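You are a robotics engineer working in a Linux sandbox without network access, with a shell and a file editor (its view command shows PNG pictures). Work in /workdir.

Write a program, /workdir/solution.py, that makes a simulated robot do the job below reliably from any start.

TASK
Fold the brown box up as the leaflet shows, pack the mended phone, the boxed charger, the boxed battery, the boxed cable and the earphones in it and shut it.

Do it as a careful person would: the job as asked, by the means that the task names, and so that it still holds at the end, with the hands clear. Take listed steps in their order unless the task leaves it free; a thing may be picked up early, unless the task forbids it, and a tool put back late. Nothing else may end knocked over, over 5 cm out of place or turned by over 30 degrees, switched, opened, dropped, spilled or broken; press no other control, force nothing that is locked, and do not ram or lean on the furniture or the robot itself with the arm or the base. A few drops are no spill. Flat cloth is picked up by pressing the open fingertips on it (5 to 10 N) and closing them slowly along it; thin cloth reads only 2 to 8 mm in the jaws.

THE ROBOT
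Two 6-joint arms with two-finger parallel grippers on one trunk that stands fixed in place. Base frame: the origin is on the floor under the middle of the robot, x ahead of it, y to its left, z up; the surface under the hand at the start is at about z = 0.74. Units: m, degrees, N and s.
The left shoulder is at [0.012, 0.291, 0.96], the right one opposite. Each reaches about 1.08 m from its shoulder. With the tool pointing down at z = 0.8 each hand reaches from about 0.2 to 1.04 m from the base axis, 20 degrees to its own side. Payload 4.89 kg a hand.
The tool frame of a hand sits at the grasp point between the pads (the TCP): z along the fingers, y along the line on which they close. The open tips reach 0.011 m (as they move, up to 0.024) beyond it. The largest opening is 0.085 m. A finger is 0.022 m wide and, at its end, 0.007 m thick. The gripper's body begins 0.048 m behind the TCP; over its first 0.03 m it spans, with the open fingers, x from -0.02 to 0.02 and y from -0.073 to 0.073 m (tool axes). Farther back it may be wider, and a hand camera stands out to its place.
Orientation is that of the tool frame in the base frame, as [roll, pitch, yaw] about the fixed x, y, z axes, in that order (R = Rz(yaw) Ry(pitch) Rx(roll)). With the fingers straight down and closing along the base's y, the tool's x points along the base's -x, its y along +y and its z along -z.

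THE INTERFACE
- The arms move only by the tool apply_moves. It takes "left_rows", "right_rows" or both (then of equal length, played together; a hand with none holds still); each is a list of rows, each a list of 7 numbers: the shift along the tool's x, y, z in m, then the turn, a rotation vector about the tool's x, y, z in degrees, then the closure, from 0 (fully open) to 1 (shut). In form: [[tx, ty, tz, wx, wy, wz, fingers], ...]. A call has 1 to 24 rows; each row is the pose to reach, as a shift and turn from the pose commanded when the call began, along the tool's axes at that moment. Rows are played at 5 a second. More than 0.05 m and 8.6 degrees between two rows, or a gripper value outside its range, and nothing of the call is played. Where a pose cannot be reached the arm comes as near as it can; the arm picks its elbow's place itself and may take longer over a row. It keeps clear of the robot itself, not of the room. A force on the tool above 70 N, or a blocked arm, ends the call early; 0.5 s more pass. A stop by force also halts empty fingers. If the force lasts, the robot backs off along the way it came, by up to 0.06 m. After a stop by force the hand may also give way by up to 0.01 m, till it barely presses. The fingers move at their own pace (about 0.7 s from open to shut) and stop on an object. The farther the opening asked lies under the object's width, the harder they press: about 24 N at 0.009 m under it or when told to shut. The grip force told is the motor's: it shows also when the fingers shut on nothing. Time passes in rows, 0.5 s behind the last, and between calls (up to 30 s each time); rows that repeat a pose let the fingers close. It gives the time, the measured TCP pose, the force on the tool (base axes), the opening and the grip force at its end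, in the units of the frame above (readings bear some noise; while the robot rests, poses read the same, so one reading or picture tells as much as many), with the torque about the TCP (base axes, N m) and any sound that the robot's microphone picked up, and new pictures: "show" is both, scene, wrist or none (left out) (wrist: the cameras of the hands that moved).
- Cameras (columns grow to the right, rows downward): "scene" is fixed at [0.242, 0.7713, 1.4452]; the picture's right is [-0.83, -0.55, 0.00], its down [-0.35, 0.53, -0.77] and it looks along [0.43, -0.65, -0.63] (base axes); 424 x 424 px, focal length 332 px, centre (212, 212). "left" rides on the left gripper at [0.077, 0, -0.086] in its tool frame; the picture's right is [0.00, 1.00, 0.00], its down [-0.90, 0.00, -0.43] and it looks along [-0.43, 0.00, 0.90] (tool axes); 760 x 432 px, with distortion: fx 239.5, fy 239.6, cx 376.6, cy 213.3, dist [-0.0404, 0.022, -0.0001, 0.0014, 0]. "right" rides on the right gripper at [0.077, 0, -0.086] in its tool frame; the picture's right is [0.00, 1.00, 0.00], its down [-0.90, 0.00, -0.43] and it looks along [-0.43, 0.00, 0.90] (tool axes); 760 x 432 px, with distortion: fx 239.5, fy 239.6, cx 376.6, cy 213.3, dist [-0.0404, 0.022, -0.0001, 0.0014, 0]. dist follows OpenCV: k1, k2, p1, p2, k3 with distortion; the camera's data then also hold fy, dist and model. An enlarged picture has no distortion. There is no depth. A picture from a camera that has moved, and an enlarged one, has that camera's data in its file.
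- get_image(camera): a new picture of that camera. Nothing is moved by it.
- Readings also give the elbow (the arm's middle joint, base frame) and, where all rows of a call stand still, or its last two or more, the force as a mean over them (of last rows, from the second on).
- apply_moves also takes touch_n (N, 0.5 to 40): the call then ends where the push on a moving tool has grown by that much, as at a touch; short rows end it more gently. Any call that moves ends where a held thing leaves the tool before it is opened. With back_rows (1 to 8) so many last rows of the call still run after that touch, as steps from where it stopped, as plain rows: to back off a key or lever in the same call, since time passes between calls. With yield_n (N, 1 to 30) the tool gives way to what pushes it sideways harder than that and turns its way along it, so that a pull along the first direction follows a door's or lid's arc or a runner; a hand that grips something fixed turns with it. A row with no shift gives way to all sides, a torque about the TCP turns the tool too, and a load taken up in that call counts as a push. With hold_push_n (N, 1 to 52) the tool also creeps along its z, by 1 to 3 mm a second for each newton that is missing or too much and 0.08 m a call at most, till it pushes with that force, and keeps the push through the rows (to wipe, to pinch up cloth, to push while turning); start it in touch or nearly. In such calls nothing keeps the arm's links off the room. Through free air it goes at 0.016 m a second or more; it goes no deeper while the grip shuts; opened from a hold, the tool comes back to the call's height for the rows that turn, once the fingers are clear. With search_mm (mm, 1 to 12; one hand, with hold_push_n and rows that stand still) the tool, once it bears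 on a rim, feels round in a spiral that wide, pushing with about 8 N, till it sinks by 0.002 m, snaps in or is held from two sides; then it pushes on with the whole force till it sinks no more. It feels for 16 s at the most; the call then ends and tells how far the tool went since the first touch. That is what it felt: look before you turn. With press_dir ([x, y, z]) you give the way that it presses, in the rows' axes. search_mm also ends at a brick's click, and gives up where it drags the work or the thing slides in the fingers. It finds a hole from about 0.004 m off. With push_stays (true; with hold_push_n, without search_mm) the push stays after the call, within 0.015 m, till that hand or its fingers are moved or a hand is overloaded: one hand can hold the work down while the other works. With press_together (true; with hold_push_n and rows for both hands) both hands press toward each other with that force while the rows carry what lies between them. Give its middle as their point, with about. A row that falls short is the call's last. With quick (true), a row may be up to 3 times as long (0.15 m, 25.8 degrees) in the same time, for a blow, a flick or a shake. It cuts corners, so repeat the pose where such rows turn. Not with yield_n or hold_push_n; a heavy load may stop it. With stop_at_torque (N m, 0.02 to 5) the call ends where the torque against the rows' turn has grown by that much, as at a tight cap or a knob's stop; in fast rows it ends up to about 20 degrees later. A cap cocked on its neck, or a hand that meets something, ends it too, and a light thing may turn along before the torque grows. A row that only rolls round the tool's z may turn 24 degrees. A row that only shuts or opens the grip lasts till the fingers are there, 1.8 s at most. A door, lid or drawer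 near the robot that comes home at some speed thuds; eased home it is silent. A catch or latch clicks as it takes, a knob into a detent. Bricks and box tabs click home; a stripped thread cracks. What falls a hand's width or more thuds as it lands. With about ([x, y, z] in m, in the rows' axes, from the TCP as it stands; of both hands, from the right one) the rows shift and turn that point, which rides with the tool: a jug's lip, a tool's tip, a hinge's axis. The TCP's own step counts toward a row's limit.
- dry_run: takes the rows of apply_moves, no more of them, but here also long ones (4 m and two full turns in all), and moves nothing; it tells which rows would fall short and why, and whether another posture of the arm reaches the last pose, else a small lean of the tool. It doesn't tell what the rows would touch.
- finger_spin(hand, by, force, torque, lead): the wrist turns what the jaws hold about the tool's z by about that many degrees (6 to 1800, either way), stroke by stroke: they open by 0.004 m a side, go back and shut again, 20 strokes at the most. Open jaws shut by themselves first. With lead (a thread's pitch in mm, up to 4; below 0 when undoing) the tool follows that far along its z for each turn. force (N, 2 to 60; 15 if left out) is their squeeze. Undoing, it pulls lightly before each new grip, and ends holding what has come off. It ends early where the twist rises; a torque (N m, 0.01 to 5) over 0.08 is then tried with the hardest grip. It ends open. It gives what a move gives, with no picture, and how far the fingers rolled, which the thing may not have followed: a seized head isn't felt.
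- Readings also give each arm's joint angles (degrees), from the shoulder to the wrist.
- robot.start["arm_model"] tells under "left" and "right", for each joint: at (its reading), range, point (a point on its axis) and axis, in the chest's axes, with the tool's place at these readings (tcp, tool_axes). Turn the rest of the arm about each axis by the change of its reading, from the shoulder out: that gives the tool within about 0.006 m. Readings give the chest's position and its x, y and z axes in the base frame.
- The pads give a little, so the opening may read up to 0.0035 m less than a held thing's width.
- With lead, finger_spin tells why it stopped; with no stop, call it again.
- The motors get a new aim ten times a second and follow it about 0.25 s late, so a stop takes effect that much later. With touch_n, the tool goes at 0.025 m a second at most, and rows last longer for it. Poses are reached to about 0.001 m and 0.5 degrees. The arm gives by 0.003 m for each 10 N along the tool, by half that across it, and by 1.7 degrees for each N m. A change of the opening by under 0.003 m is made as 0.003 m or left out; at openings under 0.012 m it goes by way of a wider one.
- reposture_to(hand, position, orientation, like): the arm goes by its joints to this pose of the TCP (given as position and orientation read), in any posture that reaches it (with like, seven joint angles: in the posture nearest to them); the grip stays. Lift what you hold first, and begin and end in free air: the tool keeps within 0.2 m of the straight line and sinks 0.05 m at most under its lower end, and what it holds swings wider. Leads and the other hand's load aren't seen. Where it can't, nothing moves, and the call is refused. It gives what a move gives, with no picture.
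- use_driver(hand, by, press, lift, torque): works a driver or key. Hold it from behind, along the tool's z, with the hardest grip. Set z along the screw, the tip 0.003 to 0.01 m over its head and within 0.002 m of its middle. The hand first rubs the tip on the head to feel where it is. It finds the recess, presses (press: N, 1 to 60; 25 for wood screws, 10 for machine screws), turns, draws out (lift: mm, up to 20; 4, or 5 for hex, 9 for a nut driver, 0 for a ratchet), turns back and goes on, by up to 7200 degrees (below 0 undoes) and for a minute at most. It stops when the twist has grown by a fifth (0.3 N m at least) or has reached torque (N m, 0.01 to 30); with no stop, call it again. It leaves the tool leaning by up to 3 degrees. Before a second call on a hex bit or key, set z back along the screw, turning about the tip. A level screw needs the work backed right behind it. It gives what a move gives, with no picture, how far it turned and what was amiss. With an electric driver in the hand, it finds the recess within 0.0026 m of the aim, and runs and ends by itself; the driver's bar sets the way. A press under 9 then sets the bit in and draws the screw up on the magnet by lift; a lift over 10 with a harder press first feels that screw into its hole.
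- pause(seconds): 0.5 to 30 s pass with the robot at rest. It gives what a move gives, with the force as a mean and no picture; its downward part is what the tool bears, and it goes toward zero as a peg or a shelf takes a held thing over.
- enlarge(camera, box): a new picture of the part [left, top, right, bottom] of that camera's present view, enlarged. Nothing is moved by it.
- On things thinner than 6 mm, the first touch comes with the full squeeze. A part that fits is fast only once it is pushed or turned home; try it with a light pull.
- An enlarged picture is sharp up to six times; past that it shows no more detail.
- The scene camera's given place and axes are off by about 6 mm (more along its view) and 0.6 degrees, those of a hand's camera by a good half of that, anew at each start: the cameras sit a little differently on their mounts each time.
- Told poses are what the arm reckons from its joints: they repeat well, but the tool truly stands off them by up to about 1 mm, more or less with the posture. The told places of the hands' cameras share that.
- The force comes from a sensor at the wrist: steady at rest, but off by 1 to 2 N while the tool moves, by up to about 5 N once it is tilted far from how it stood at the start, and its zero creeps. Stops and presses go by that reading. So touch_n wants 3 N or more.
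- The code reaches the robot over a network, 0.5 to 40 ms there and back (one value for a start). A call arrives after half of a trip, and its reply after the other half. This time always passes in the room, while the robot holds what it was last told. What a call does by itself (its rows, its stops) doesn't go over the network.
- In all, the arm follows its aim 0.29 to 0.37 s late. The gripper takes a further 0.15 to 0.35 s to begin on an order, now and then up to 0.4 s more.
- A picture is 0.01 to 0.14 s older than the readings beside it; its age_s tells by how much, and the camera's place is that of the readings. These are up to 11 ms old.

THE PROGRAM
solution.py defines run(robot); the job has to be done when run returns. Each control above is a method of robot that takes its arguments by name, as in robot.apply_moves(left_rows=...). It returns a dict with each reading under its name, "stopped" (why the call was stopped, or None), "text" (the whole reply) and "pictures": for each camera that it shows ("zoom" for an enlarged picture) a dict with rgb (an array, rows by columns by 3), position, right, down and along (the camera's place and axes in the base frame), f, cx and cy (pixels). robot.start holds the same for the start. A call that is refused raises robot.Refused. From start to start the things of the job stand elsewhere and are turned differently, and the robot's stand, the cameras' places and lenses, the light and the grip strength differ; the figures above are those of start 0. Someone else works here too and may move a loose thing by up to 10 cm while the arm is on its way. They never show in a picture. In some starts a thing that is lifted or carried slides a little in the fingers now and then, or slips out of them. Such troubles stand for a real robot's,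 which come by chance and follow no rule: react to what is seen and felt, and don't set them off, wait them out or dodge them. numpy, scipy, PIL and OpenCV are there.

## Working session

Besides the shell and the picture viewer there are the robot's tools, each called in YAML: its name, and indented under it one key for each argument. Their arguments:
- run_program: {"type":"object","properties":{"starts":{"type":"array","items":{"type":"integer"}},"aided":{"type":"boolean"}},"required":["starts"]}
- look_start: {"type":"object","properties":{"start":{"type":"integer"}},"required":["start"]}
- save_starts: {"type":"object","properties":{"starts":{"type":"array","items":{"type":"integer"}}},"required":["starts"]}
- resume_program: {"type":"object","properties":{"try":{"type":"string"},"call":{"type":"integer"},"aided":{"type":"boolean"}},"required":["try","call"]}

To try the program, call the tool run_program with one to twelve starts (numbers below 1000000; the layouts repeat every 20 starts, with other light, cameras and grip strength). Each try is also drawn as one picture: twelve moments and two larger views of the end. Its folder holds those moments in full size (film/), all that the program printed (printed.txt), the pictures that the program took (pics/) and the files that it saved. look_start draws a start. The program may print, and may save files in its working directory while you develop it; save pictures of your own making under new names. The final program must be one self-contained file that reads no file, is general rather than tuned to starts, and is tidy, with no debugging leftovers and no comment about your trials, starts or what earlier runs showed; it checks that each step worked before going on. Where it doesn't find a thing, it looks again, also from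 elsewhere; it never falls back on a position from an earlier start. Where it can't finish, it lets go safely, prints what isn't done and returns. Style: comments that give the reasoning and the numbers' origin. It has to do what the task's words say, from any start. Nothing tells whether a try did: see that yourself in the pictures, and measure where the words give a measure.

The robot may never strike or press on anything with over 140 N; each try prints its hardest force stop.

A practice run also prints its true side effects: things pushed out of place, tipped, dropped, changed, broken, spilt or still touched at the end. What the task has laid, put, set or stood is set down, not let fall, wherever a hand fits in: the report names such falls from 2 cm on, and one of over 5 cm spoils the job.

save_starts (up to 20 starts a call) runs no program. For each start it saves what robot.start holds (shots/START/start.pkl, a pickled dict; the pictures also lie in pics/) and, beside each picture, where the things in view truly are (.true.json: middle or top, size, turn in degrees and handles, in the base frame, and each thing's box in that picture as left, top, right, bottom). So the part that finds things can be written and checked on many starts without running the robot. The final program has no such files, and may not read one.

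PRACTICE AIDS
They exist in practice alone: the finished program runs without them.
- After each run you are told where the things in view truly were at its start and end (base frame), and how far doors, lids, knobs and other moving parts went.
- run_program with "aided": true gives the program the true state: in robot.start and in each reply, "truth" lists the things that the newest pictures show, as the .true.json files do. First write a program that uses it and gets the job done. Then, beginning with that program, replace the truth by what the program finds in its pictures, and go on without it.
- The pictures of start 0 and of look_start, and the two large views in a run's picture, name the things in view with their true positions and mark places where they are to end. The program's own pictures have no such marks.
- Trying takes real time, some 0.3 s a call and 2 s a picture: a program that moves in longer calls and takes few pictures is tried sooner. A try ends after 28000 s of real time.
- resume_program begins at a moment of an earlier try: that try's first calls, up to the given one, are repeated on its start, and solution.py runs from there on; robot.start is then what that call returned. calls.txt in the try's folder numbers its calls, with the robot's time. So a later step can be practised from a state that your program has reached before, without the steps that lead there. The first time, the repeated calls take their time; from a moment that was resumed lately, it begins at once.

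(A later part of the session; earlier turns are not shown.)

```bash
cd /workdir; cat src/a_head.py src/b_arm.py src/c_card.py
```

```text
"""Fold the brown box as its leaflet shows, pack the five things in it and shut it.

Lengths in the robot's base frame are in metres. Lengths on the box are in millimetres, in the box's
own frame: u from the front wall to the back wall, v to the left, z up, origin under the middle of the
base. Angles are in degrees; a crease reads 0 when flat and 90 when folded square.
"""
import itertools
from collections import namedtuple

import cv2
import numpy as np
from scipy import ndimage
from scipy.spatial import cKDTree
from scipy.spatial.transform import Rotation

X, Y, Z = np.eye(3)
HANDS = ('left', 'right')
OTHER = {'left': 'right', 'right': 'left'}
TABLE = 0.74                        # height of the bench top, from the robot's description
OPEN = 85.0                         # widest opening of the jaws, mm
CAMERA = np.array([0.077, 0, -0.086])   # a hand camera's place, and its right, down and along, in the tool's frame
CAMERA_AXES = np.array([[0, 1, 0], [-0.903, 0, -0.43], [-0.43, 0, 0.903]]).T

Pose = namedtuple('Pose', 'p R w')  # TCP position, tool axes as columns, opening in mm


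class Failed(Exception):
    """A step that could not be done."""


def unit(v):
    return v / np.linalg.norm(v, axis=-1, keepdims=True)


def turn(axis, degrees):
    return cv2.Rodrigues(unit(np.asarray(axis, float)) * np.radians(degrees))[0]


def heading(degrees):
    return np.array([np.cos(np.radians(degrees)), np.sin(np.radians(degrees)), 0.0])


def lean(toward, degrees):
    """The rotation that leans the top of an upright tool toward a level direction."""
    return turn(np.cross(Z, toward), degrees)


def upright(jaws):
    """The tool's axes with the fingers straight down, closing along a level direction."""
    return np.array([np.cross(Z, jaws), jaws, -Z]).T


def wrap(degrees):
    return (degrees + 180) % 360 - 180


def angle_between(a, b):
    return np.degrees(np.arccos(np.clip((np.trace(a.T @ b) - 1) / 2, -1, 1)))


def tip_length(w):
    """How far the fingertips reach past the TCP, in mm: the fingers swing on an arc as they close."""
    return 9.6 + 13.8 * np.sqrt(max(0.0, 1 - (w / OPEN) ** 2))


def raised(pose, metres):
    return pose._replace(p=pose.p + Z * metres)


# ---------------------------------------------------------------------------------------------- arms

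class Arm:
    """Closed-form posture of one arm (elbow up) and a hull of balls round it.

    The robot keeps clear of itself but not of the room, and its wrist stands out 0.19 m sideways from
    the tool, so poses are checked against this hull before they are used.
    """
    UPPER, FORE, WRIST, TOOL, OFFSET = 0.425, 0.392, 0.1, 0.242, 0.134   # from robot.start['arm_model']
    RADII = np.array([.056] * 4 + [.058] * 2 + [.042] * 6 + [.043] * 7 + [.042, .028]
                     + [.022] * 2 + [.017] * 2 + [.010] * 2 + [.009] * 2)
    LINKS, FOREARM, HAND, ALL_BUT_TIPS = slice(0, 16), slice(6, 13), slice(19, None), slice(0, -4)

    def __init__(self, start, name):
        self.base = np.array(start['chest position']) + start['arm_model'][name]['point'][0]
        self.inward = -1.0 if name == 'left' else 1.0

    def plane(self, p, z):
        """The wrist centre, the arm plane's forward and inward directions and the fifth joint's axis."""
        wrist = p - self.TOOL * z
        d = wrist - self.base
        far = np.maximum(np.hypot(d[..., 0], d[..., 1]), self.OFFSET)
        swing = np.arctan2(d[..., 1], d[..., 0]) - self.inward * np.arcsin(self.OFFSET / far)
        ahead = np.stack([np.cos(swing), np.sin(swing), 0 * swing], -1)
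        left = np.cross(Z, ahead)
        return wrist, ahead, self.inward * left, unit(np.cross(z, left))

    def roll(self, p, R):
        """The last joint's angle: 0 with the camera toward the arm."""
        axis, x, z = self.plane(p, R[..., 2])[3], R[..., 0], R[..., 2]
        return np.degrees(np.arctan2((np.cross(-axis, x) * z).sum(-1), (-axis * x).sum(-1)))

    def hull(self, poses):
        """Ball centres for each pose, and by how much (m) each pose lies inside the arm's own limits."""
        p, R = np.array([q.p for q in poses]), np.array([q.R for q in poses])
        half = np.array([[q.w / 2000] for q in poses])
        y, z = R[..., 1], R[..., 2]
        wrist, ahead, inward, axis = self.plane(p, z)
        d = wrist - self.WRIST * axis - self.base
        out, up = (d * ahead).sum(-1), d[:, 2]
        span = np.hypot(out, up)
        rise = np.arctan2(up, out) + np.arccos(np.clip(
            (self.UPPER ** 2 + span ** 2 - self.FORE ** 2) / (2 * self.UPPER * span), -1, 1))
        elbow = self.base + self.UPPER * (np.cos(rise)[:, None] * ahead + np.sin(rise)[:, None] * Z)
        end = self.base + out[:, None] * ahead + up[:, None] * Z
        balls = [self.base + k * (elbow - self.base) + 0.138 * inward for k in (0.4, 0.6, 0.8, 1.0)]
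        balls += [elbow + k * inward for k in (0.027, 0.085)]
        balls += [elbow + k * (end - elbow) + 0.007 * inward for k in np.arange(1, 7) / 7]
        balls += [end + k * inward for k in (-0.013, 0.035, 0.085, 0.134)]
        balls += [wrist - 0.05 * axis, wrist - 0.015 * z, wrist + 0.06 * z, p - 0.095 * z]
        balls += [p + R @ CAMERA - 0.006 * z]
        tip = p + z * [[tip_length(q.w) / 1000] for q in poses]
        for back, wide in ((0.088, 0.028 + half / 2), (0.058, 0.016 + half), (0.03, 0.004 + half), (0.009, 0.002 + half)):
            balls += [tip - back * z + wide * y, tip - back * z - wide * y]
        balls = np.stack(balls, 1)
        own = gaps(balls[:, self.HAND], self.RADII[self.HAND], balls[:, self.FOREARM], self.RADII[self.FOREARM])
        # The elbow stays 15 degrees short of straight and the last joint 10 degrees short of its stops.
        return balls, np.min([0.81 - span, span - 0.2, (165 - abs(self.roll(p, R))) / 1000, own], 0)

    def line(self, a, b):
        """Poses from a to b, one per row, that take the last joint the way round that it can go."""
        rolls = self.roll(a.p, a.R), self.roll(b.p, b.R)
        count = 1
        while True:
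            k = np.arange(count + 1)[:, None] / count
            p, z = a.p + k * (b.p - a.p), unit(a.R[:, 2] + k * (b.R[:, 2] - a.R[:, 2]))
            axis, roll = self.plane(p, z)[3], np.radians(rolls[0] + k * (rolls[1] - rolls[0]))
            x = -axis * np.cos(roll) - np.cross(z, axis) * np.sin(roll)
            R = np.stack([x, np.cross(z, x), z], -1)
            if np.linalg.norm(p[1] - p[0]) <= 0.04 and max(map(angle_between, R, R[1:])) <= 7.5:
                return [Pose(pi, Ri, b.w) for pi, Ri in zip(p[1:], R[1:])]
            count += 1 + count // 8


def gaps(a, radii_a, b, radii_b):
    """The narrowest gap between two sets of balls; leading axes broadcast."""
    d = np.linalg.norm(a[..., :, None, :] - b[..., None, :, :], axis=-1)
    return (d - radii_a[:, None] - radii_b).min((-1, -2))


# ---------------------------------------------------------------------------------------------- the box

CARD = 3.0      # thickness; the creases lie at half of it
Panel = namedtuple('Panel', 'parent hinge out outline')


def named(side, part):
    return ('left ' if side > 0 else 'right ') + part


def die_cut():
    """The flat blank, measured from overhead pictures: each panel's crease, way out and outline."""
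    def across(*half):
        return list(half) + [(u, -v) for u, v in reversed(half)]

    panels = {
        'base': (None, (0, 0), X, across((-81.5, 111.5), (81.5, 111.5))),
        'front wall': ('base', (-81.5, 0), -X, across((-81.5, 112), (-126.5, 112))),
        'wall top': ('front wall', (-126.5, 0), -X, across((-126.5, 109), (-133.3, 109))),
        'inner wall': ('wall top', (-133.3, 0), -X, across(
            (-133.3, 108.5), (-177.5, 106), (-177.5, 78), (-180.5, 76), (-180.5, 48), (-177.5, 46))),
        'back wall': ('base', (81.5, 0), X, across((81.5, 111.5), (126.8, 111.5))),
        'lid': ('back wall', (126.8, 0), X, across((126.8, 107), (280.3, 107))),
        'flap': ('lid', (280.3, 0), X, across((280.3, 101), (317, 90))),
    }
    for s in (1, -1):
        for part, parent, hinge, out, outline in (
                ('side', 'base', (0, 111.5), s * Y, [(-79.7, 111.5), (-79.7, 156.7), (79.7, 156.7), (79.7, 111.5)]),
                ('front ear', named(s, 'side'), (-78.2, 0), -X,
                 [(-78.2, 114), (-137.3, 114), (-137.3, 145), (-116, 155), (-78.2, 155)]),
                ('back ear', named(s, 'side'), (78.2, 0), X,
                 [(78.2, 114), (130.3, 114), (130.3, 145), (111, 155), (78.2, 155)]),
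                ('wing', 'lid', (0, 107), s * Y,
                 [(131, 107), (134, 115), (141, 123), (156, 134), (173, 143), (259, 143), (273.5, 107)])):
            panels[named(s, part)] = (parent, (hinge[0], s * hinge[1]), out, [(u, s * v) for u, v in outline])
    return {name: Panel(parent, np.array([*hinge, CARD / 2]), out, np.array(outline, float))
            for name, (parent, hinge, out, outline) in panels.items()}


PANELS = die_cut()


def rim_samples():
    """Points every 6 mm round each panel: the panel's index, the point and the way along the rim."""
    rows = []
    for index, panel in enumerate(PANELS.values()):
        for a, b in zip(panel.outline, np.roll(panel.outline, -1, 0)):
            count = int(np.linalg.norm(b - a) // 6)
            rows += [[index, *(a + (b - a) * (k + 0.5) / count), 0, *unit(b - a), 0] for k in range(count)]
    rows = np.array(rows)
    return rows[:, 0].astype(int), rows[:, 1:4], rows[:, 4:]


RIM_PANEL, RIM_POINT, RIM_WAY = rim_samples()


class Box(dict):
    """Where the box is ('x', 'y', 'yaw') and how far each crease is folded (by the panel's name)."""

    @classmethod
    def flat(cls, x, y, yaw):
        return cls({'x': x, 'y': y, 'yaw': yaw, **dict.fromkeys(PANELS, 0.0)})

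    def but(self, changes):
        return Box({**self, **changes})

    @property
    def axes(self):
        return turn(Z, self['yaw'])

    def world(self, points):
        return np.array([self['x'], self['y'], TABLE]) + np.asarray(points) @ self.axes.T / 1000

    def local(self, points):
        return (points - self.world([0, 0, 0])) @ self.axes * 1000

    def frames(self):
        """For each panel the rotation and shift that take it from the flat blank into the box's frame."""
        frames = {None: (np.eye(3), np.zeros(3))}
        for name, panel in PANELS.items():
            R, t = frames[panel.parent]
            bend = turn([panel.out[1], -panel.out[0], 0], self[name])
            frames[name] = (R @ bend, t + R @ (panel.hinge - bend @ panel.hinge))
        del frames[None]
        return frames

    def place(self, panels, points):
        """Points of the flat blank, each on the panel of that index, in the base frame."""
        R, t = (np.array(part)[panels] for part in zip(*self.frames().values()))
        return self.world(np.einsum('nij,nj->ni', R, points) + t)

    def rim(self):
        return self.place(RIM_PANEL, RIM_POINT + Z * CARD / 2)

    def slabs(self):
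        """Each panel's outline on its outer and its inner face, in the base frame."""
        return [[self.world(np.c_[panel.outline, np.full(len(panel.outline), z)] @ R.T + t) for z in (0, CARD)]
                for panel, (R, t) in zip(PANELS.values(), self.frames().values())]

    def pose(self, point, R, w=0.0, pad=None):
        """The pose that puts the fingertips at a point of the box's frame, with the tool's axes R in it.

        With pad, a direction, it is the tip of the pad of the finger on that side that goes there.
        """
        side = 0 if pad is None else np.sign(R[:, 1] @ pad)
        return Pose(self.world(point - R @ [0, side * w / 2, tip_length(w)]), self.axes @ R, w)


def moved(a, b):
    """How far the corners of the base lie apart in two findings of the box."""
    corners = [[u, v, 0] for u in (-82, 82) for v in (-112, 112)]
    return np.linalg.norm(a.world(corners) - b.world(corners), axis=1).max()
```

```bash
cd /workdir; cat src/d_view.py src/e_room.py
```

```text
# ---------------------------------------------------------------------------------------------- seeing the box

class View:
    """A picture freed of lens distortion, with its camera's place."""

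    def __init__(self, picture, camera, mounts):
        self.camera, self.mounts = camera, mounts
        self.K = np.array([[picture['f'], 0, picture['cx'] - 0.5],
                           [0, picture.get('fy', picture['f']), picture['cy'] - 0.5], [0, 0, 1]])
        lens = np.array([0] * 5 if picture.get('dist') is None else picture['dist'], float)
        self.rgb = cv2.undistort(np.ascontiguousarray(picture['rgb']), self.K, lens)
        border = cv2.undistort(np.full(self.rgb.shape[:2], 255, np.uint8), self.K, lens) < 255
        self.told = (np.array(picture['position']),
                     np.array([picture['right'], picture['down'], picture['along']]).T)
        # Card is told from the bench by log(red / blue), which shade and exposure leave alone.
        smooth = cv2.GaussianBlur(self.rgb.astype(np.float32), (0, 0), 0.7) + 6
        self.brown = np.log(smooth[..., 0] / smooth[..., 2])
        self.light = smooth.mean(-1)
        self.hidden = cv2.dilate(border.astype(np.uint8), np.ones((5, 5), np.uint8))
        if camera != 'scene':
            # The own fingers are the dark grey patch that comes in from the bottom of the picture.
            dark = (self.light < 0.42 * np.percentile(self.light, 75)) & (self.brown < 0.35)
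            dark[:235] = False
            patches = ndimage.label(dark)[0]
            own = np.isin(patches, patches[-12:-4][patches[-12:-4] > 0])
            self.hidden |= cv2.dilate(own.astype(np.uint8), np.ones((13, 13), np.uint8))

    @property
    def place(self):
        """The camera's position and axes, with the error of its mount (shift, then turn) taken out."""
        position, axes = self.told
        error = self.mounts[self.camera]
        return position + axes @ error[:3], axes @ cv2.Rodrigues(np.radians(error[3:]))[0]

    def project(self, points):
        position, axes = self.place
        d = (points - position) @ axes @ self.K.T
        return d[..., :2] / np.maximum(d[..., 2:], 0.01)

    def rays(self, pixels):
        return unit(np.c_[pixels, np.ones(len(pixels))] @ np.linalg.inv(self.K).T @ self.place[1].T)

    def hide(self, balls, radii):
        """Leave out what lies behind these balls."""
        position, axes = self.place
        for ball, radius in zip(balls, radii):
            way = unit(ball - position)
            if way @ axes[:, 2] > 0.25:
                a = unit(np.cross(way, axes[:, 0]))
                ring = [ball + 1.15 * radius * (a * h[0] + np.cross(way, a) * h[1])
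                        for h in map(heading, range(0, 360, 30))]
                fill(self.hidden, self.project(np.array(ring)))

    def read(self, image, pixels):
        """The image's values at these pixels; NaN outside the picture and where it is hidden."""
        flat = pixels.reshape(-1, 2)[:, ::-1].T
        values = ndimage.map_coordinates(image, flat, order=1, cval=np.nan)
        values[ndimage.map_coordinates(self.hidden, flat, order=0, cval=1) > 0] = np.nan
        return values.reshape(pixels.shape[:-1])

    def from_above(self, image, grid, z=TABLE):
        """The image as it lies on a level plane; NaN where that is not seen."""
        pixels = self.project(grid.points(z)).astype(np.float32)
        values = cv2.remap(image.astype(np.float32), pixels, None, cv2.INTER_LINEAR)
        values[cv2.remap(self.hidden, pixels, None, cv2.INTER_NEAREST, borderValue=1) > 0] = np.nan
        return values

    def card(self):
        """Per pixel 1 for card, -1 for anything else and 0 for hidden; card reads 0.55 browner than the bench."""
        bench = np.percentile(self.brown[(self.hidden == 0) & (self.light > np.median(self.light))], 25)
        return np.clip((self.brown - bench - 0.33) / 0.1, -1, 1) * (self.hidden == 0)


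class Grid:
    """A square map of the bench round a middle point: columns along x, rows along y."""

    def __init__(self, middle, reach, cell):
        self.cell, self.size = cell, 2 * int(reach / cell) + 1
        self.corner = np.array(middle[:2]) - cell * (self.size // 2)

    def points(self, z=TABLE):
        x, y = np.meshgrid(*(self.corner[:, None] + self.cell * np.arange(self.size)))
        return np.dstack([x, y, np.full_like(x, z)])

    def cells(self, points):
        return (points[..., :2] - self.corner) / self.cell

    def read(self, image, points):
        return ndimage.map_coordinates(image, self.cells(points).T[::-1], order=1, mode='nearest').T


def fill(image, polygon, value=1):
    cv2.fillPoly(image, [np.round(np.clip(polygon, -9000, 9000) * 8).astype(np.int32)], value, shift=3)


def silhouette(box, project, shape):
    mask = np.zeros(shape, np.uint8)
    for outer, inner in box.slabs():
        for face in (outer, (outer + inner) / 2, inner):
            fill(mask, project(face))
    return mask


def outline_points(view, box):
    """The rim samples that lie on the box's silhouette: panel, point, pixel and outward normal."""
    mask = silhouette(box, view.project, view.light.shape).astype(np.float32)
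    outer, inner, ahead = (view.project(box.place(RIM_PANEL, RIM_POINT + shift))
                           for shift in (0, Z * CARD, RIM_WAY))
    normal = unit((ahead - outer)[:, ::-1] * [1, -1] + 1e-9)
    reach = abs(((inner - outer) * normal).sum(1, keepdims=True)) / 2 + 2
    one, two = (view.read(mask, (outer + inner) / 2 + k * reach * normal) for k in (1, -1))
    normal *= np.where(one < two, 1, -1)[:, None]
    top = ((inner - outer) * normal).sum(1, keepdims=True) > 0
    pixel = np.where(top, inner, outer)
    keep = (abs(one - two) > 0.9) & (view.read(mask, pixel + 5 * normal) < 0.1)
    return RIM_PANEL[keep], (RIM_POINT + top * Z * CARD)[keep], pixel[keep], normal[keep]


def find_edges(view, pixel, normal, reach):
    """Along each normal, the offset in pixels of the best step from card to not card; NaN if there is none."""
    offsets = np.arange(-reach - 2, reach + 2.1, 0.5)
    line = pixel[:, None] + offsets[:, None] * normal[:, None]
    along = normal[:, None, ::-1] * [1, -1]
    profile = np.mean([view.read(view.brown, line + k * along) for k in (-1.5, 0, 1.5)], 0)
    step = np.nan_to_num(profile[:, :-6] - profile[:, 6:])
    offsets = offsets[3:-3]
    best = np.argmax((np.minimum(step, 0.35) + 0.1 * step) * (1 - 0.3 * abs(offsets) / reach), 1)
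    weight = np.maximum(step - 0.5 * step[np.arange(len(step)), best][:, None], 0) + 1e-9
    weight *= abs(offsets - offsets[best][:, None]) <= 2
    return np.where(step[np.arange(len(step)), best] > 0.17, weight @ offsets / weight.sum(1), np.nan)


POSE_DOUBT = {'x': 0.02, 'y': 0.02, 'yaw': 5.0}
MOUNT_DOUBT = [0.004] * 3 + [0.4] * 3   # the cameras' stated errors, m and degrees


def fit_box(views, box, creases=(), calibrate=False, reaches=(12, 7, 4, 2.5, 2)):
    """Move the box, the named creases and, if asked, the camera mounts until the silhouette fits its edges.

    Returns the box and the share of the silhouette in view that lies on an edge.
    """
    keys = list(POSE_DOUBT) + list(creases)
    cameras = sorted({view.camera for view in views}) if calibrate else []
    mounts = views[0].mounts
    doubt = np.array(list(POSE_DOUBT.values()) + [8.0] * len(creases) + MOUNT_DOUBT * len(cameras))
    prior = np.array([box[key] for key in keys] + [0.0] * 6 * len(cameras))
    values = np.concatenate([prior[:len(keys)]] + [mounts[camera] for camera in cameras])

    def unpack(values):
        mounts.update(zip(cameras, values[len(keys):].reshape(-1, 6)))
        return box.but(dict(zip(keys, values)))

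    def misses(values):
        guess = unpack(values)
        return np.concatenate([((view.project(guess.place(panels, points)) - target) * normal).sum(1)
                               for view, panels, points, target, normal in matches])

    for reach in reaches:
        matches, sought = [], 0
        for view in views:
            panels, points, pixel, normal = outline_points(view, unpack(values))
            offset = find_edges(view, pixel, normal, reach)
            found = np.isfinite(offset)
            sought += len(offset)
            matches.append((view, panels[found], points[found],
                            (pixel + offset[:, None] * normal)[found], normal[found]))
        miss = misses(values)
        if len(miss) < 30:
            return box, 0.0
        slope = np.array([(misses(values + step) - miss) * 100 for step in np.diag(doubt / 100)]).T
        change = np.zeros(len(values))
        for scale in np.geomspace(reach, max(reach / 3, 0.6), 6):
            # Neighbouring samples err alike, so each counts as a quarter of an independent one.
            weight = 0.25 / (1 + ((miss + slope @ change) / scale) ** 2)
            change = -np.linalg.solve(slope.T * weight @ slope + np.eye(len(values)),
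                                      slope.T * weight @ miss + (values - prior) / doubt)
        values = values + change * doubt
    return unpack(values), (abs(misses(values)) < 1.2).sum() / sought


def search_box(views, box, reach, yaws):
    """The likeliest places of the box within reach (m) of where it is thought to be, by its silhouette."""
    grid, patch = Grid(box.world([0, 0, 0]), reach + 0.4, 0.004), Grid(box.world([0, 0, 0]), 0.4, 0.004)
    maps = [np.nan_to_num(view.from_above(view.card(), grid)) for view in views]
    found = []
    for yaw in yaws:
        score = 0
        for view, seen in zip(views, maps):
            eye = view.place[0]
            inside = silhouette(box.but({'yaw': yaw}), lambda p: patch.cells(
                eye + (p - eye) * (TABLE - eye[2]) / (p[:, 2:] - eye[2])), (patch.size, patch.size))
            around = cv2.dilate(inside, np.ones((15, 15), np.uint8))
            score = score + cv2.matchTemplate(seen, 2.0 * inside.astype(np.float32) - around, cv2.TM_CCORR)
        _, best, _, cell = cv2.minMaxLoc(score)
        x, y = grid.corner + grid.cell * (np.array(cell) + patch.size // 2)
        found.append((best, box.but({'x': x, 'y': y, 'yaw': wrap(yaw)})))
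    found.sort(key=lambda entry: -entry[0])
    distinct = []
    for _, guess in found:
        if all(abs(wrap(guess['yaw'] - other['yaw'])) > 20 for other in distinct):
            distinct.append(guess)
    return distinct[:3]


def read_creases(view, box, creases, starts):
    """The crease angles whose silhouette covers most card and least else, tried one by one from each start.

    An ear that is folded in stands on card and adds nothing to the silhouette; it is known by the dark flutes
    of its cut edge. Where the picture does not tell, the angles of the first start stand: the ones to expect.
    """
    card = view.card()
    dark = 1 - view.light / cv2.morphologyEx(view.light, cv2.MORPH_CLOSE, np.ones((7, 7), np.uint8))
    flutes = cv2.GaussianBlur(np.minimum(dark, 0.3), (0, 0), 1.3) * (view.brown > np.median(view.brown[card > 0]) - 0.15)
    ears = np.isin(RIM_PANEL, [k for k, name in enumerate(PANELS) if name in creases and 'ear' in name])
    tops = ears & (abs(RIM_POINT[:, 1]) > 144) & (abs(RIM_POINT[:, 0]) > 86)

    def score(guess):
        covered = cv2.sumElems(card * silhouette(guess, view.project, card.shape))[0]
        edges = view.read(flutes, view.project(guess.place(RIM_PANEL[tops], RIM_POINT[tops] + Z * CARD / 2)))
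        return covered + 400 * np.nansum(edges) - 3 * sum(abs(guess[name] - starts[0][name]) for name in creases)

    found = []
    for start in starts:
        guess = box.but(start)
        for name in creases:
            angles = [guess[name], *(range(-60, 115, 3) if 'ear' in name else range(0, 115, 5))]
            guess = max((guess.but({name: angle}) for angle in angles), key=score)
        found.append(guess)
    return max(found, key=score)


# ---------------------------------------------------------------------------------------------- seeing the room

MAT = np.array([0.218, 0.278])   # the mat that the things lie on, m
MAT_TOP = TABLE + 0.006


def tall_points(first, second):
    """Points of whatever stands well above the bench (leaflet, tools), from two views that differ by a shift."""
    grey = [cv2.normalize(np.log(view.light), None, 0, 255, cv2.NORM_MINMAX, cv2.CV_8U) for view in (first, second)]
    a = cv2.goodFeaturesToTrack(grey[0], 900, 0.01, 5, mask=1 - cv2.dilate(first.hidden, np.ones((9, 9), np.uint8)))
    if a is None:
        return np.zeros((0, 3))
    eyes = first.place[0], second.place[0]
    guess = second.project(eyes[0] + 0.5 * first.rays(a[:, 0])).astype(np.float32)[:, None]
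    flow = dict(winSize=(15, 15), maxLevel=3, flags=cv2.OPTFLOW_USE_INITIAL_FLOW)
    b, there, _ = cv2.calcOpticalFlowPyrLK(grey[0], grey[1], a, guess.copy(), **flow)
    again, back, _ = cv2.calcOpticalFlowPyrLK(grey[1], grey[0], b, b - guess + a, **flow)
    a, b = a[:, 0], b[:, 0]
    one, two = first.rays(a), second.rays(b)
    normal = np.cross(one, two)
    depth = (np.cross(eyes[1] - eyes[0], two) * normal).sum(1) / ((normal ** 2).sum(1) + 1e-12)
    points = eyes[0] + depth[:, None] * one
    keep = ((there & back)[:, 0] > 0) & (np.linalg.norm(again[:, 0] - a, axis=1) < 0.5)
    keep &= np.linalg.norm(second.project(points) - b, axis=1) < 0.7
    keep &= np.isfinite(second.read(second.light, b)) & (depth > 0.2) & (depth < 0.9)
    return points[keep & (points[:, 2] > TABLE + 0.045)]


class Bench:
    """The room as far as it is known before the first look round: a bare bench."""

    def gap(self, balls, clutter=True):
        """For each pose's hull the narrowest gap to the room."""
        return (balls[..., 2] - TABLE - Arm.RADII)[..., Arm.ALL_BUT_TIPS].min(-1)


class Room(Bench):
    """The bench's front edge, the wall at its end, the mat and all that stands about."""

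    def __init__(self, views, pairs, box):
        self.grid = grid = Grid(box.world([60, 0, 0]), 0.95, 0.004)
        self.spots = grid.points()
        light = np.array([view.from_above(np.log(view.light), grid) for view in views])
        self.front = self.find_front(light, box)
        depth = self.depth(self.spots)
        bench = (depth > 0.015) & (depth < 0.72)
        far = np.linalg.norm(self.spots - box.world([68, 0, 0]), axis=-1)

        def common(layers, percentile):
            """What most views see in each cell, each taken against its own reading of the bare bench."""
            near = [layer[bench & (far < 0.6) & np.isfinite(layer)] for layer in layers]
            return self.agreed(np.array([layer - np.percentile(values, percentile)
                                         for layer, values in zip(layers, near) if len(values)]), 0.5)

        light = common(light, 50)
        brown = common([view.from_above(view.brown, grid) for view in views], 30)
        self.mat = self.find_mat((light < -0.6) & bench)
        self.wall = self.find_wall(light, brown, bench, box)

        # Flat clutter: the mat, and beyond the blank whatever is brown (the tools' leather tray).
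        clutter = cv2.morphologyEx(((brown > 0.25) & bench & (far > 0.4)).astype(np.uint8),
                                   cv2.MORPH_OPEN, np.ones((5, 5), np.uint8))
        fill(clutter, grid.cells(self.mat))
        self.free = (ndimage.distance_transform_edt(1 - clutter) - ndimage.distance_transform_edt(clutter)) * grid.cell

        points = np.vstack([tall_points(*pair) for pair in pairs])
        points = points[(self.depth(points) > 0) & (points @ self.wall[0] > self.wall[1] + 0.05)]
        if len(points):
            points = points[cKDTree(points).query_ball_point(points, 0.05, return_length=True) >= 4]
        # What is seen up there stands on something, and may go on above the picture: the leaflet is 0.35 m high.
        tops = np.where(points[:, 2] > TABLE + 0.12, TABLE + 0.36, points[:, 2] + 0.02)
        self.tall = cKDTree([[x, y, z] for (x, y, _), top in zip(points, tops) for z in np.arange(TABLE, top, 0.03)]
                            + [[0, 0, -1]])

    @staticmethod
    def agreed(layers, share):
        """Per cell the value that this share of the views that see it stay under."""
        rank = (share * np.maximum(np.isfinite(layers).sum(0) - 1, 0)).astype(int)
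        return np.nan_to_num(np.take_along_axis(np.sort(layers, 0), rank[None], 0)[0])

    def find_front(self, light, box):
        """The normal and offset of the line with the most edge along it that passes between robot and blank."""
        # Only edges that lie in the bench's plane fall on the same cell from every viewpoint.
        slopes = np.array([np.gradient(cv2.GaussianBlur(layer, (7, 7), 1.2))[::-1] for layer in light])
        edge = np.minimum(self.agreed(np.hypot(slopes[:, 0], slopes[:, 1]), 0.25) / 0.04, 1)
        blank = cv2.dilate(silhouette(box, self.grid.cells, edge.shape), np.ones((7, 7), np.uint8))
        use = (edge > 0.125) & (np.isfinite(light).sum(0) >= 2) & (blank == 0)
        across = unit(np.nansum(np.clip(slopes, -0.05, 0.05), 0)[:, use].T + 1e-9)
        offsets = np.arange(1000) * self.grid.cell - 2
        lines = []
        for normal in map(heading, np.arange(-75, 75.1, 0.5)):
            bins = np.round((self.spots[use] @ normal + 2) / self.grid.cell).astype(int)
            votes = ndimage.gaussian_filter1d(np.bincount(bins, (across @ normal[:2]) ** 8 * edge[use], 1000), 1)
            behind = box.world([0, 0, 0]) @ normal - offsets
            votes = (votes - ndimage.median_filter(votes, 21)) * ((offsets > 0.15) & (behind > 0.04) & (behind < 0.45))
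            lines.append((votes.max(), normal, offsets[votes.argmax()]))
        return max(lines, key=lambda line: line[0])[1:]

    def find_wall(self, light, brown, bench, box):
        """The wall stands square to the front edge beyond the mat. Its foot is a dark line, and it is bluer."""
        normal = np.cross(Z, self.front[0])
        normal *= np.sign(normal @ (box.world([0, 0, 0]) - self.mat.mean(0)))
        first = (self.mat @ normal).min() + 0.016
        bins = np.round((first - self.spots @ normal) / self.grid.cell).astype(int) * bench
        light, brown = (np.array([np.median(layer[bins == k]) if (bins == k).any() else 0 for k in range(1, 100)])
                        for layer in (light, brown))
        k = np.arange(6, 93)
        score = np.minimum(light[k - 6], light[k + 6]) - light[k] + 2 * (brown[k - 2] - brown[k + 2])
        return normal, first - (k[score.argmax()] + 1) * self.grid.cell

    def find_mat(self, dark):
        """The corners of the mat: the dark rectangle on the bench."""
        patch = Grid([0, 0], 0.22, self.grid.cell)
        found = []
        for angle in range(0, 180, 2):
            corners = np.array([[-1, -1, 0], [1, -1, 0], [1, 1, 0], [-1, 1, 0]]) * [*MAT / 2, 0] @ turn(Z, angle).T
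            shape = np.zeros((patch.size, patch.size), np.float32)
            fill(shape, patch.cells(corners * 1.2), -1)
            fill(shape, patch.cells(corners))
            _, score, _, cell = cv2.minMaxLoc(cv2.matchTemplate(dark.astype(np.float32), shape, cv2.TM_CCORR))
            found.append((score, corners + self.spots[cell[1] + patch.size // 2, cell[0] + patch.size // 2]))
        return max(found, key=lambda entry: entry[0])[1]

    def depth(self, points):
        """How far points lie in from the bench's front edge."""
        return points @ self.front[0] - self.front[1]

    def upright_gap(self, points):
        """The way to the wall or to anything tall. The wall is found to 1 cm; a sheet's margins bear no marks."""
        tall = self.tall.query(points, distance_upper_bound=0.2)[0]
        return np.minimum(points @ self.wall[0] - self.wall[1] - 0.008, np.minimum(tall, 0.2) - 0.03)

    def clutter_gap(self, points):
        """The way to the flat clutter, taken to be 3 cm high all over for the things that lie on it."""
        beside, above = self.grid.read(self.free, points), points[..., 2] - TABLE - 0.03
        return np.where(above > 0, np.hypot(np.maximum(beside, 0), above), beside)

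    def gap(self, balls, clutter=True):
        gap = self.upright_gap(balls)
        if clutter:
            gap = np.minimum(gap, self.clutter_gap(balls))
        return np.minimum((gap - Arm.RADII).min(-1), super().gap(balls))

    def box_gap(self, box):
        """By how much the box lies clear of everything, with the base wholly on the bench."""
        rim = box.rim()[::2]
        base = box.world([[u, v, 0] for u in (-83, 83) for v in (-113, 113)])
        return min(self.upright_gap(rim).min(), self.grid.read(self.free, rim).min(), self.depth(base).min() - 0.01)
```

```bash
cd /workdir; cat src/g_rig.py src/h_steps.py
```

```text
# ---------------------------------------------------------------------------------------------- moving

class Rig:
    """The robot's two hands, driven by poses in the base frame."""

    def __init__(self, robot):
        self.robot, self.readings = robot, dict(robot.start)
        self.arms = {hand: Arm(robot.start, hand) for hand in HANDS}
        self.mounts = {camera: np.zeros(6) for camera in HANDS + ('scene',)}
        self.at = {hand: self.measured(hand) for hand in HANDS}   # the poses last commanded
        self.sounds = ''

    def note(self, reply):
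        self.readings.update(reply)
        self.sounds += str(reply.get('heard') or '')
        return reply

    def measured(self, hand):
        R = Rotation.from_euler('xyz', self.readings[hand + '_orientation'], degrees=True).as_matrix()
        return Pose(np.array(self.readings[hand + '_position']), R, min(self.width(hand), OPEN))

    def width(self, hand):
        return 1000 * self.readings[hand + '_grip_width']

    def force(self, hand):
        return np.array(self.readings[hand + '_ft_force'])

    def balls(self, hand):
        return self.arms[hand].hull([self.at[hand]])[0][0]

    def view(self, camera, picture=None):
        if picture is None:
            picture = self.note(self.robot.get_image(camera=camera))['pictures'][camera]
        view = View(picture, camera, self.mounts)
        for hand in HANDS:
            shown = Arm.LINKS if hand == camera else slice(None)
            view.hide(self.balls(hand)[shown], Arm.RADII[shown])
        return view

    def wait(self, seconds):
        self.note(self.robot.pause(seconds=seconds))

    def play(self, paths, step=0.04, rest=0, **options):
        """Take each hand through its poses, by at most step (m) a row, then stand for rest rows.

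        Returns why the robot stopped early, or None.
        """
        rows = {hand: [self.at[hand]] for hand in paths}
        for goals in zip(*paths.values()):
            legs = [(rows[hand][-1], goal) for hand, goal in zip(paths, goals)]
            count = int(np.ceil(max(max(np.linalg.norm(b.p - a.p) / step, angle_between(a.R, b.R) / 8, 1)
                                    for a, b in legs) - 1e-6))
            for hand, (a, b) in zip(paths, legs):
                spin = Rotation.from_matrix(a.R.T @ b.R).as_rotvec()
                rows[hand] += [Pose(a.p + (b.p - a.p) * k, a.R @ cv2.Rodrigues(spin * k)[0], b.w)
                               for k in np.arange(1, count + 1) / count]
        rows = {hand: poses[1:] + poses[-1:] * rest for hand, poses in rows.items()}
        for first in range(0, len(next(iter(rows.values()))), 24):
            batch = {hand: poses[first:first + 24] for hand, poses in rows.items()}
            stopped = self.note(self.robot.apply_moves(
                **{hand + '_rows': [self.row(hand, pose) for pose in poses] for hand, poses in batch.items()},
                **options))['stopped']
            for hand, poses in batch.items():
                goal, now, force = poses[-1], self.measured(hand), self.force(hand)
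                if 'hold_push_n' in options:
                    # The command lies deeper than the tool by the arm's give: 0.3 mm/N along it, 0.2 across.
                    goal = goal._replace(p=now.p - now.R @ ([2e-4, 2e-4, 3e-4] * (force @ now.R)))
                elif stopped:
                    goal = now._replace(w=goal.w)
                elif np.linalg.norm(now.p - goal.p) > 0.006 + 0.0004 * np.linalg.norm(force):
                    goal, stopped = now._replace(w=goal.w), 'the arm fell short of its pose'
                self.at[hand] = goal
            if stopped:
                return stopped
        return None

    def row(self, hand, pose):
        p, R, _ = self.at[hand]
        spin = np.degrees(Rotation.from_matrix(R.T @ pose.R).as_rotvec())
        return [float(value) for value in (*((pose.p - p) @ R), *spin, 1 - pose.w / OPEN)]

    def move(self, hand, *poses, **options):
        """A move that nothing is expected to stop."""
        stopped = self.play({hand: poses}, **options)
        if stopped:
            raise Failed(f'the {hand} hand was stopped: {stopped}')

    def touch(self, hand, pose, newtons=3, step=0.002):
        """Go slowly toward a pose; tells whether something was touched on the way."""
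        return self.play({hand: [pose]}, step, touch_n=newtons) is not None

    def push(self, hand, way, newtons, rows=6):
        """Creep along a direction of the base frame until the tool pushes that hard, and keep pushing."""
        self.play({hand: [self.at[hand]]}, rest=rows, hold_push_n=newtons, push_stays=True,
                  press_dir=[float(value) for value in way @ self.at[hand].R])

    def squeeze(self, hand, pose, **options):
        """A move with card between the jaws. Card that gives way reads as lost, so such a stop is gone past."""
        for _ in range(4):
            stopped = self.play({hand: [pose]}, **options)
            if not stopped:
                return
            if 'held thing' not in stopped:
                raise Failed(f'the {hand} hand was stopped: {stopped}')

    def grip(self, hand, w):
        self.squeeze(hand, self.at[hand]._replace(w=w), rest=3)

    def resync(self, hand):
        """In free air the measured pose is the commanded one; this clears what contacts have left over."""
        self.at[hand] = self.measured(hand)._replace(w=self.at[hand].w)


def aimed(eye, target, side):
    """The open hand with its camera at eye, on the given level side of the tool, looking at the target.

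    The target shows 12 degrees above the middle of the picture, clear of the fingers.
    """
    sight = unit(target - eye)
    y = unit(np.cross(sight, side))
    z = turn(y, 13) @ sight
    R = np.array([np.cross(y, z), y, z]).T
    return Pose(eye - R @ CAMERA, R, OPEN)


# ---------------------------------------------------------------------------------------------- the leaflet's steps
#
# The creases spring back to about 0.6 of the angle that they were held at for some seconds, so every panel is
# bent well past its place. The blank weighs little and slides at a newton or two, so while one hand works, the
# other pins it to the bench with a fingertip.

IN_TRAY = [(u, v) for u in (-35, 0, 35) for v in (-70, -40, 40, 70)]
ON_LID = [(u, v) for u in (160, 200, 235) for v in (-70, -40, 40, 70)]


class Step:
    """One move of the leaflet, laid out in the box's frame so that either hand can make it."""
    spots = IN_TRAY        # where the other hand may pin the box
    eye, focus = (0, 0, 270), (0, 0, 0)   # from where and at which point the result is looked at
    variants = ()          # ways to hold the tool for it
    result = {}            # the crease angles to expect afterwards
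    mishaps = ()           # and those of a step left half done

    def keys(self, box, variant):
        """Poses that span the room that the working hand needs; the first is where it begins."""
        raise NotImplementedError

    def supported(self, box, room):
        return True

    def do(self, job, hand, variant):
        raise NotImplementedError

    def done(self, box):
        raise NotImplementedError


class Fold(Step):
    """Raise a flat panel by its cut edge and bend it over.

    No finger gets under card that lies on the bench. The rubber pad of an open finger is pressed against the
    edge instead, and lifts it by friction. That crease keeps about 13 degrees, enough for the pad to come in
    again lower down and push the panel over from behind.
    """

    def __init__(self, panel, length, places, preload, peak, seconds, rest, least, spots, also=()):
        self.name, self.panel, self.length = panel, panel, length
        self.preload, self.peak, self.seconds, self.least, self.spots = preload, peak, seconds, least, spots
        self.out = PANELS[panel].out
        self.variants = [(np.array([*place, 0.0]), lean(self.out, 3) @ upright(flip * self.out))
                         for place in places for flip in (1, -1)]
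        if spots is ON_LID:
            self.eye, self.focus = (170, 0, 270), (200, 0, 0)
        self.result = {panel: rest, **dict(also)}
        self.high = 0.62 * length   # the pad's tip stays this low, so that the panel's edge stays on the pad

    def pad(self, box, variant, d, z):
        """The outer finger's pad tip, d mm out from the crease and z mm over the bench."""
        crease, R = variant
        return box.pose(crease + self.out * d + Z * z, R, OPEN, pad=self.out)

    def finish(self):
        """Where the pad goes on from upright, and its way back, as (d, z)."""
        L = self.length
        if self.peak > 150:
            return [(-0.44 * L, self.high), (-0.73 * L, 0.86 * self.high), (-0.78 * L, 0.2 * L)], [
                (-0.67 * L, 0.67 * L), (28, 0.7 * L), (28, 75)]
        a = np.radians(self.peak)
        return [((self.high - 1.5) / np.tan(a) + 1.5 / np.sin(a), self.high)], [(28, 0.7 * L), (28, 75)]

    def keys(self, box, variant):
        L, (over, back) = self.length, self.finish()
        return [self.pad(box, variant, d, z)
                for d, z in [(L + 9, 75), (L + 9, 1), (L / 3, self.high), over[-1], back[0]]]

    def supported(self, box, room):
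        """The finger needs the bench under it where it comes down beside the edge."""
        return room.depth(box.world(self.variants[0][0] + self.out * (self.length + 10))) > 0.015

    def lift(self, job, hand, variant):
        rig, box, L = job.rig, job.box, self.length
        out = box.axes @ self.out
        rig.move(hand, self.pad(box, variant, L + 6, 12))
        if not rig.touch(hand, self.pad(box, variant, L + 6, -6)):
            raise Failed(f'found no bench beside the {self.panel}')
        free = rig.force(hand)
        for rows in (11, 5, 5):
            rig.push(hand, -out, self.preload, rows)
            if (rig.force(hand) - free) @ out > 0.75 * self.preload:
                break
        if abs((rig.measured(hand).p - self.pad(box, variant, L, 0).p) @ out) > 0.008:
            raise Failed(f'the edge of the {self.panel} was not where it was seen')
        # The pad follows the edge's own circle about the crease, which keeps the preload.
        start = rig.at[hand]
        arc = [start._replace(p=start.p + (Z * (L * np.sin(a) + 1.5 * (1 - np.cos(a)))
                                           - out * (L * (1 - np.cos(a)) + 1.5 * np.sin(a))) / 1000)
               for a in np.radians(np.linspace(0, 35, 19)[1:])]
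        rig.move(hand, *arc)
        rig.move(hand, self.pad(box, variant, L + 9, 0.55 * L), step=0.01)
        rig.resync(hand)

    def bend(self, job, hand, variant):
        rig, box, L = job.rig, job.box, self.length
        angle, shift = box[self.panel], 0.0
        if angle < 8:
            self.lift(job, hand, variant)
            angle = 13.0
        low = max(4.5, min(L * np.sin(np.radians(angle)) - 14, self.high - 8))
        rig.move(hand, self.pad(box, variant, L + 9, low))
        if angle < 25:
            # A panel this flat is stiff against a level push, so a touch tells just where its edge is.
            if not rig.touch(hand, self.pad(box, variant, L - 10, low)):
                raise Failed(f'the {self.panel} did not come up')
            edge = self.pad(box, variant, L * np.cos(np.radians(angle)) + 0.4, low)
            shift = 1000 * (rig.measured(hand).p - edge.p) @ box.axes @ self.out
            shift = np.clip(shift, -3, 3)
        way = []
        for a in np.radians(np.arange(min(angle, 80), 81, 6)):
            z = low + L * (np.sin(a) - np.sin(np.radians(angle))) - 3 * np.sin(a)
            way.append((L * np.cos(a) + 1.5 * np.sin(a) - 1.5, np.clip(z, low, self.high)))
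        over, back = self.finish()
        rig.move(hand, *[self.pad(box, variant, d + shift, z) for d, z in way + over], step=0.008, rest=1)
        rig.wait(self.seconds)
        rig.move(hand, *[self.pad(box, variant, d + shift, z) for d, z in back], step=0.012)

    do = bend

    def done(self, box):
        return box[self.panel] >= self.least


class Ears(Step):
    """Sweep a side's two ears in with a shut fingertip, then set the side upright again."""

    def __init__(self, side):
        self.name, self.side = named(side, 'ears'), side
        self.ears = {named(side, 'front ear'): -1, named(side, 'back ear'): 1}
        self.variants = [upright(jaws) for jaws in (X, -X, Y, -Y)]
        self.result = {named(side, 'side'): 89.0, **dict.fromkeys(self.ears, 86.0)}

    def behind(self, box, R, end, angle, z):
        """The fingertip (22 by 14 mm) against the back of an ear; near its crease at last, to fit in the corner."""
        a = np.radians(angle)
        along = np.array([end * np.cos(a), -self.side * np.sin(a), 0])
        back = np.array([end * np.sin(a), self.side * np.cos(a), 0])
        return box.pose([end * 78.2, self.side * 111.5, z] + along * np.interp(angle, [30, 110], [44, 28])
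                        + back * (1.5 + 11 * abs(back @ R[:, 0]) + 7 * abs(back @ R[:, 1])), R)

    def keys(self, box, R):
        return [self.behind(box, R, end, angle, z) for end in (-1, 1)
                for angle, z in ((-60, 70), (-60, 8), (30, 8), (148, 8))]

    def do(self, job, hand, R):
        rig, box = job.rig, job.box
        for ear, end in self.ears.items():
            if box[ear] < 75:
                first = max(min(box[ear], 40) - 24, -70)
                rig.move(hand, self.behind(box, R, end, first, 70), self.behind(box, R, end, first, 52))
                if rig.touch(hand, self.behind(box, R, end, first, 8), 5, 0.005):
                    raise Failed(f'the finger came down on the {ear}')
                if rig.play({hand: [self.behind(box, R, end, angle, 8) for angle in np.linspace(first, 148, 17)[1:]]},
                            rest=2, touch_n=8):
                    raise Failed(f'the {ear} caught on something')
                rig.wait(6)
                rig.move(hand, *[self.behind(box, R, end, angle, 8) for angle in np.linspace(148, 60, 6)[1:]],
                         self.behind(box, R, end, 60, 70))
        # The ears' lower edges stop the side on the base just past upright.
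        thick = 11 * abs(R[1, 0]) + 7 * abs(R[1, 1])
        above, beside, against = (box.pose([0, self.side * (v + thick), z], R) for v, z in ((129, 70), (129, 25), (108, 25)))
        rig.move(hand, above, beside)
        rig.touch(hand, against)
        rig.move(hand, beside, above)

    def done(self, box):
        return all(box[ear] >= 75 for ear in self.ears)


class FrontWall(Fold):
    """Raise the front wall, roll its top and inner wall over the ears, and press the tabs into their slots."""

    def __init__(self):
        super().__init__('front wall', 96, [(-81.5, v) for v in (0, -20, 20)], 9, 170, 5, 90.0, 83, IN_TRAY)
        self.high = 82
        self.result = {'front wall': 90.0, 'wall top': 90.0, 'inner wall': 90.0,
                       **{named(s, part): 90.0 for s in (1, -1) for part in ('side', 'front ear')}}
        self.mishaps = [{**self.result, 'front wall': 52.0, 'wall top': top, 'inner wall': inner}
                        for top, inner in ((41.0, 0.0), (55.0, 60.0))]

    def finish(self):
        """The wall stops upright against the sides; going on over it creases the wall top."""
        return ([(-8, 85), (-16, 85), (-22, 82), (-28, 76), (-32, 68), (-36, 58), (-36, 48)],
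                [(-30, 100), (70, 105)])

    def inner(self, box, variant, u, z, w=30.0):
        """The tip of the pad that is farther into the tray."""
        crease, R = variant
        return box.pose([u, crease[1], z], lean(X, 3) @ R, w, pad=X)

    def keys(self, box, variant):
        return super().keys(box, variant) + [self.inner(box, variant, -135, 105), self.inner(box, variant, -54, 15)]

    def do(self, job, hand, variant):
        rig = job.rig
        if job.box['wall top'] < 25:
            self.bend(job, hand, variant)
        box = job.box
        # Let go, the wall leans out with its upper part upright. The back of the inner finger pushes that over
        # and down, and the outer finger comes down outside the wall.
        rig.move(hand, self.inner(box, variant, -135, 105), self.inner(box, variant, -135, 72), rest=2)
        rig.move(hand, *[self.inner(box, variant, u, z) for u, z in ((-75, 72), (-58, 66))], step=0.006)
        rig.move(hand, *[self.inner(box, variant, -54, z) for z in (55, 15)], step=0.003, rest=1)
        # Closing the jaws on the two walls (10 mm together) brings the tabs over their slots.
        for w in (22, 16, 12, 10):
            rig.squeeze(hand, self.inner(box, variant, w - 84, 15, w), step=0.002, rest=3)
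        rig.squeeze(hand, self.inner(box, variant, -58, 15, 40), rest=3)
        rig.move(hand, self.inner(box, variant, -58, 80, 40))
        crease, R = variant
        over = box.pose([-78, crease[1], 62], lean(X, 3) @ R)
        rig.move(hand, raised(over, 0.015), over, rest=2)
        rig.sounds = ''
        if not rig.touch(hand, raised(over, -0.02), 5, 0.003):
            raise Failed('the wall top was not under the finger')
        rig.push(hand, -Z, 23, 9)
        rig.move(hand, raised(over, 0.02))

    def done(self, box):
        return box['front wall'] > 83 and box['wall top'] + box['inner wall'] > 160


def on_lid(back_wall, lid, along, inward):
    """A point `along` mm out from the lid's crease and `inward` mm off its middle plane, at these crease angles."""
    a = np.radians([back_wall, back_wall + lid, back_wall + lid + 90])
    return [81.5, 0, CARD / 2] + np.array([np.cos(a), 0 * a, np.sin(a)]) @ [45.3, along, inward]


class BackWall(Step):
    """Stand the back wall up, by a wing. It sinks back half way, which leaves the tray open for packing."""
    name, eye, focus = 'back wall', (0, 0, 320), (60, 0, 30)
    variants = [(side, flip) for side in (-1, 1) for flip in (1, -1)]
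    result = {'back wall': 42.0}

    def pinch(self, box, variant, angle, w, back=0, lid=3):
        """The jaws on the wing; the tool pitches with the lid but lags it, to keep the hand high over the tray."""
        side, flip = variant
        slope = np.clip(90 - box[named(side, 'wing')], -10, 28)
        R = turn(Y, -angle - lid) @ lean(side * Y, slope) @ turn(Y, 5 + 20 * angle / 90) @ upright(flip * Y)
        a = np.radians(slope)
        point = on_lid(angle, lid, 70, 34 * np.cos(a)) + side * Y * (107 + 34 * np.sin(a)) - R[:, 2] * back
        return Pose(box.world(point), box.axes @ R, w)

    def keys(self, box, variant):
        first = box['back wall']
        return [self.pinch(box, variant, *key)
                for key in ((first, 32, 70, 0), (first, 32, 0, 0), (45, 0), (87, 0), (48, 32, 70, 0))]

    def do(self, job, hand, variant):
        rig, box, first = job.rig, job.box, job.box['back wall']
        rig.move(hand, self.pinch(box, variant, first, 32, 40, 0))
        if rig.touch(hand, self.pinch(box, variant, first, 32, 0, 0), 5, 0.005):
            raise Failed('the fingers met the wing on their way round it')
        rig.grip(hand, 0)
        if rig.width(hand) < 0.8:
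            raise Failed('the fingers missed the wing')
        # The lid leads by 3 degrees, so that it is the back wall's crease that gives and not the lid's.
        rig.move(hand, *[self.pinch(box, variant, angle, 0) for angle in np.linspace(first, 87, 16)[1:]])
        rig.wait(7)
        rig.move(hand, *[self.pinch(box, variant, angle, 0, lid=0) for angle in np.linspace(87, 48, 8)[1:]])
        rig.grip(hand, 32)
        rig.move(hand, self.pinch(box, variant, 48, 32, 70, 0))

    def done(self, box):
        return box['back wall'] > 30


class Shut(Step):
    """Both hands press the wings in and carry the lid over by them; then a fingertip presses it home.

    The box has no catch. The wings, which were bent only so far that they still spring outward, hold the lid
    down by rubbing on the sides; for that very reason both have to be held in until they are inside.
    """
    name, spots, eye, focus = 'lid', None, (0, 170, 270), (0, 0, 40)
    variants = [(side, one, two) for side in (1, -1) for one in (1, -1) for two in (1, -1)]
    result = {'back wall': 90.0, 'lid': 90.5,
              **{named(s, 'wing'): 88.0 for s in (1, -1)}}
    mishaps = [{**result, 'lid': 68.0}]

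    @staticmethod
    def both(box, variant, back_wall, lid, v, up=0):
        """The rear corner of each hand's outer pad on its wing, v mm from the box's middle, hands leaning out."""
        side, *flips = variant
        return {hand: box.pose(on_lid(back_wall, lid, 118, 14) + [-11, s * v, up],
                               lean(s * Y, 40) @ upright(flip * Y), OPEN, pad=s * Y)
                for hand, s, flip in zip(HANDS, (side, -side), flips)}

    def keys(self, box, variant):
        first = box['back wall'], box['lid']
        return [self.both(box, variant, *key) for key in (
            (*first, 145, 80), (*first, 145), (*first, 104), (90, 0, 104), (90, 70, 104), (90, 70, 150, 60))]

    def carry(self, job, variant):
        rig, box = job.rig, job.box
        first = box['back wall'], box['lid']

        def go(keys, step, **options):
            poses = [self.both(box, variant, *key) for key in keys]
            stopped = rig.play({hand: [pair[hand] for pair in poses] for hand in HANDS}, step, **options)
            if stopped:
                raise Failed(f'the lid could not be carried over: {stopped}')

        go([(*first, 145, 30)], 0.04)
        go([(*first, 145)], 0.005, touch_n=5)
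        go([(*first, 104)], 0.005, rest=1)
        if box['back wall'] < 85:
            go([(angle, 0, 104) for angle in np.linspace(first[0], 90, 8)[1:]], 0.01)
        go([(90, angle, 104) for angle in np.linspace(max(first[1], 0), 70, 17)[1:]], 0.01, rest=2)
        go([(90, 70, 125)], 0.005, rest=1)
        go([(90, 70, 150, 60)], 0.04)

    @staticmethod
    def press(box, R, lid):
        return box.pose(on_lid(90, lid, 125, -CARD / 2), R)

    def done(self, box):
        return box['lid'] > 87 and box['back wall'] > 85


def leaflet():
    """The steps up to packing, stage by stage; within a stage the order is free.

    Edge preloads are about the least at which the pad does not slip: more for a shorter lever.
    """
    # The sides must rest a little short of upright, or their ears scrape over the base and catch in its slots.
    sides = [Fold(named(s, 'side'), 45, [(u, s * 111.5) for u in (0, -35, 35)], 12, 170, 2.3, 88.0, 80, IN_TRAY,
                  also={named(s, 'front ear'): -39.0, named(s, 'back ear'): -39.0}) for s in (-1, 1)]
    wings = [Fold(named(s, 'wing'), 35, [(u, s * 107) for u in (212, 192, 232)], 14, 112, 7, 58.0, 48, ON_LID)
             for s in (-1, 1)]
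    # The flap must rest 7 degrees past square, or it lands on the front wall instead of passing inside it.
    flap = Fold('flap', 36.7, [(280.3, v) for v in (0, -25, 25, -55, 55)], 16, 170, 14, 101.0, 98.5, ON_LID)
    return [sides, [Ears(1), Ears(-1)], [FrontWall()], wings + [flap], [BackWall()]]
```

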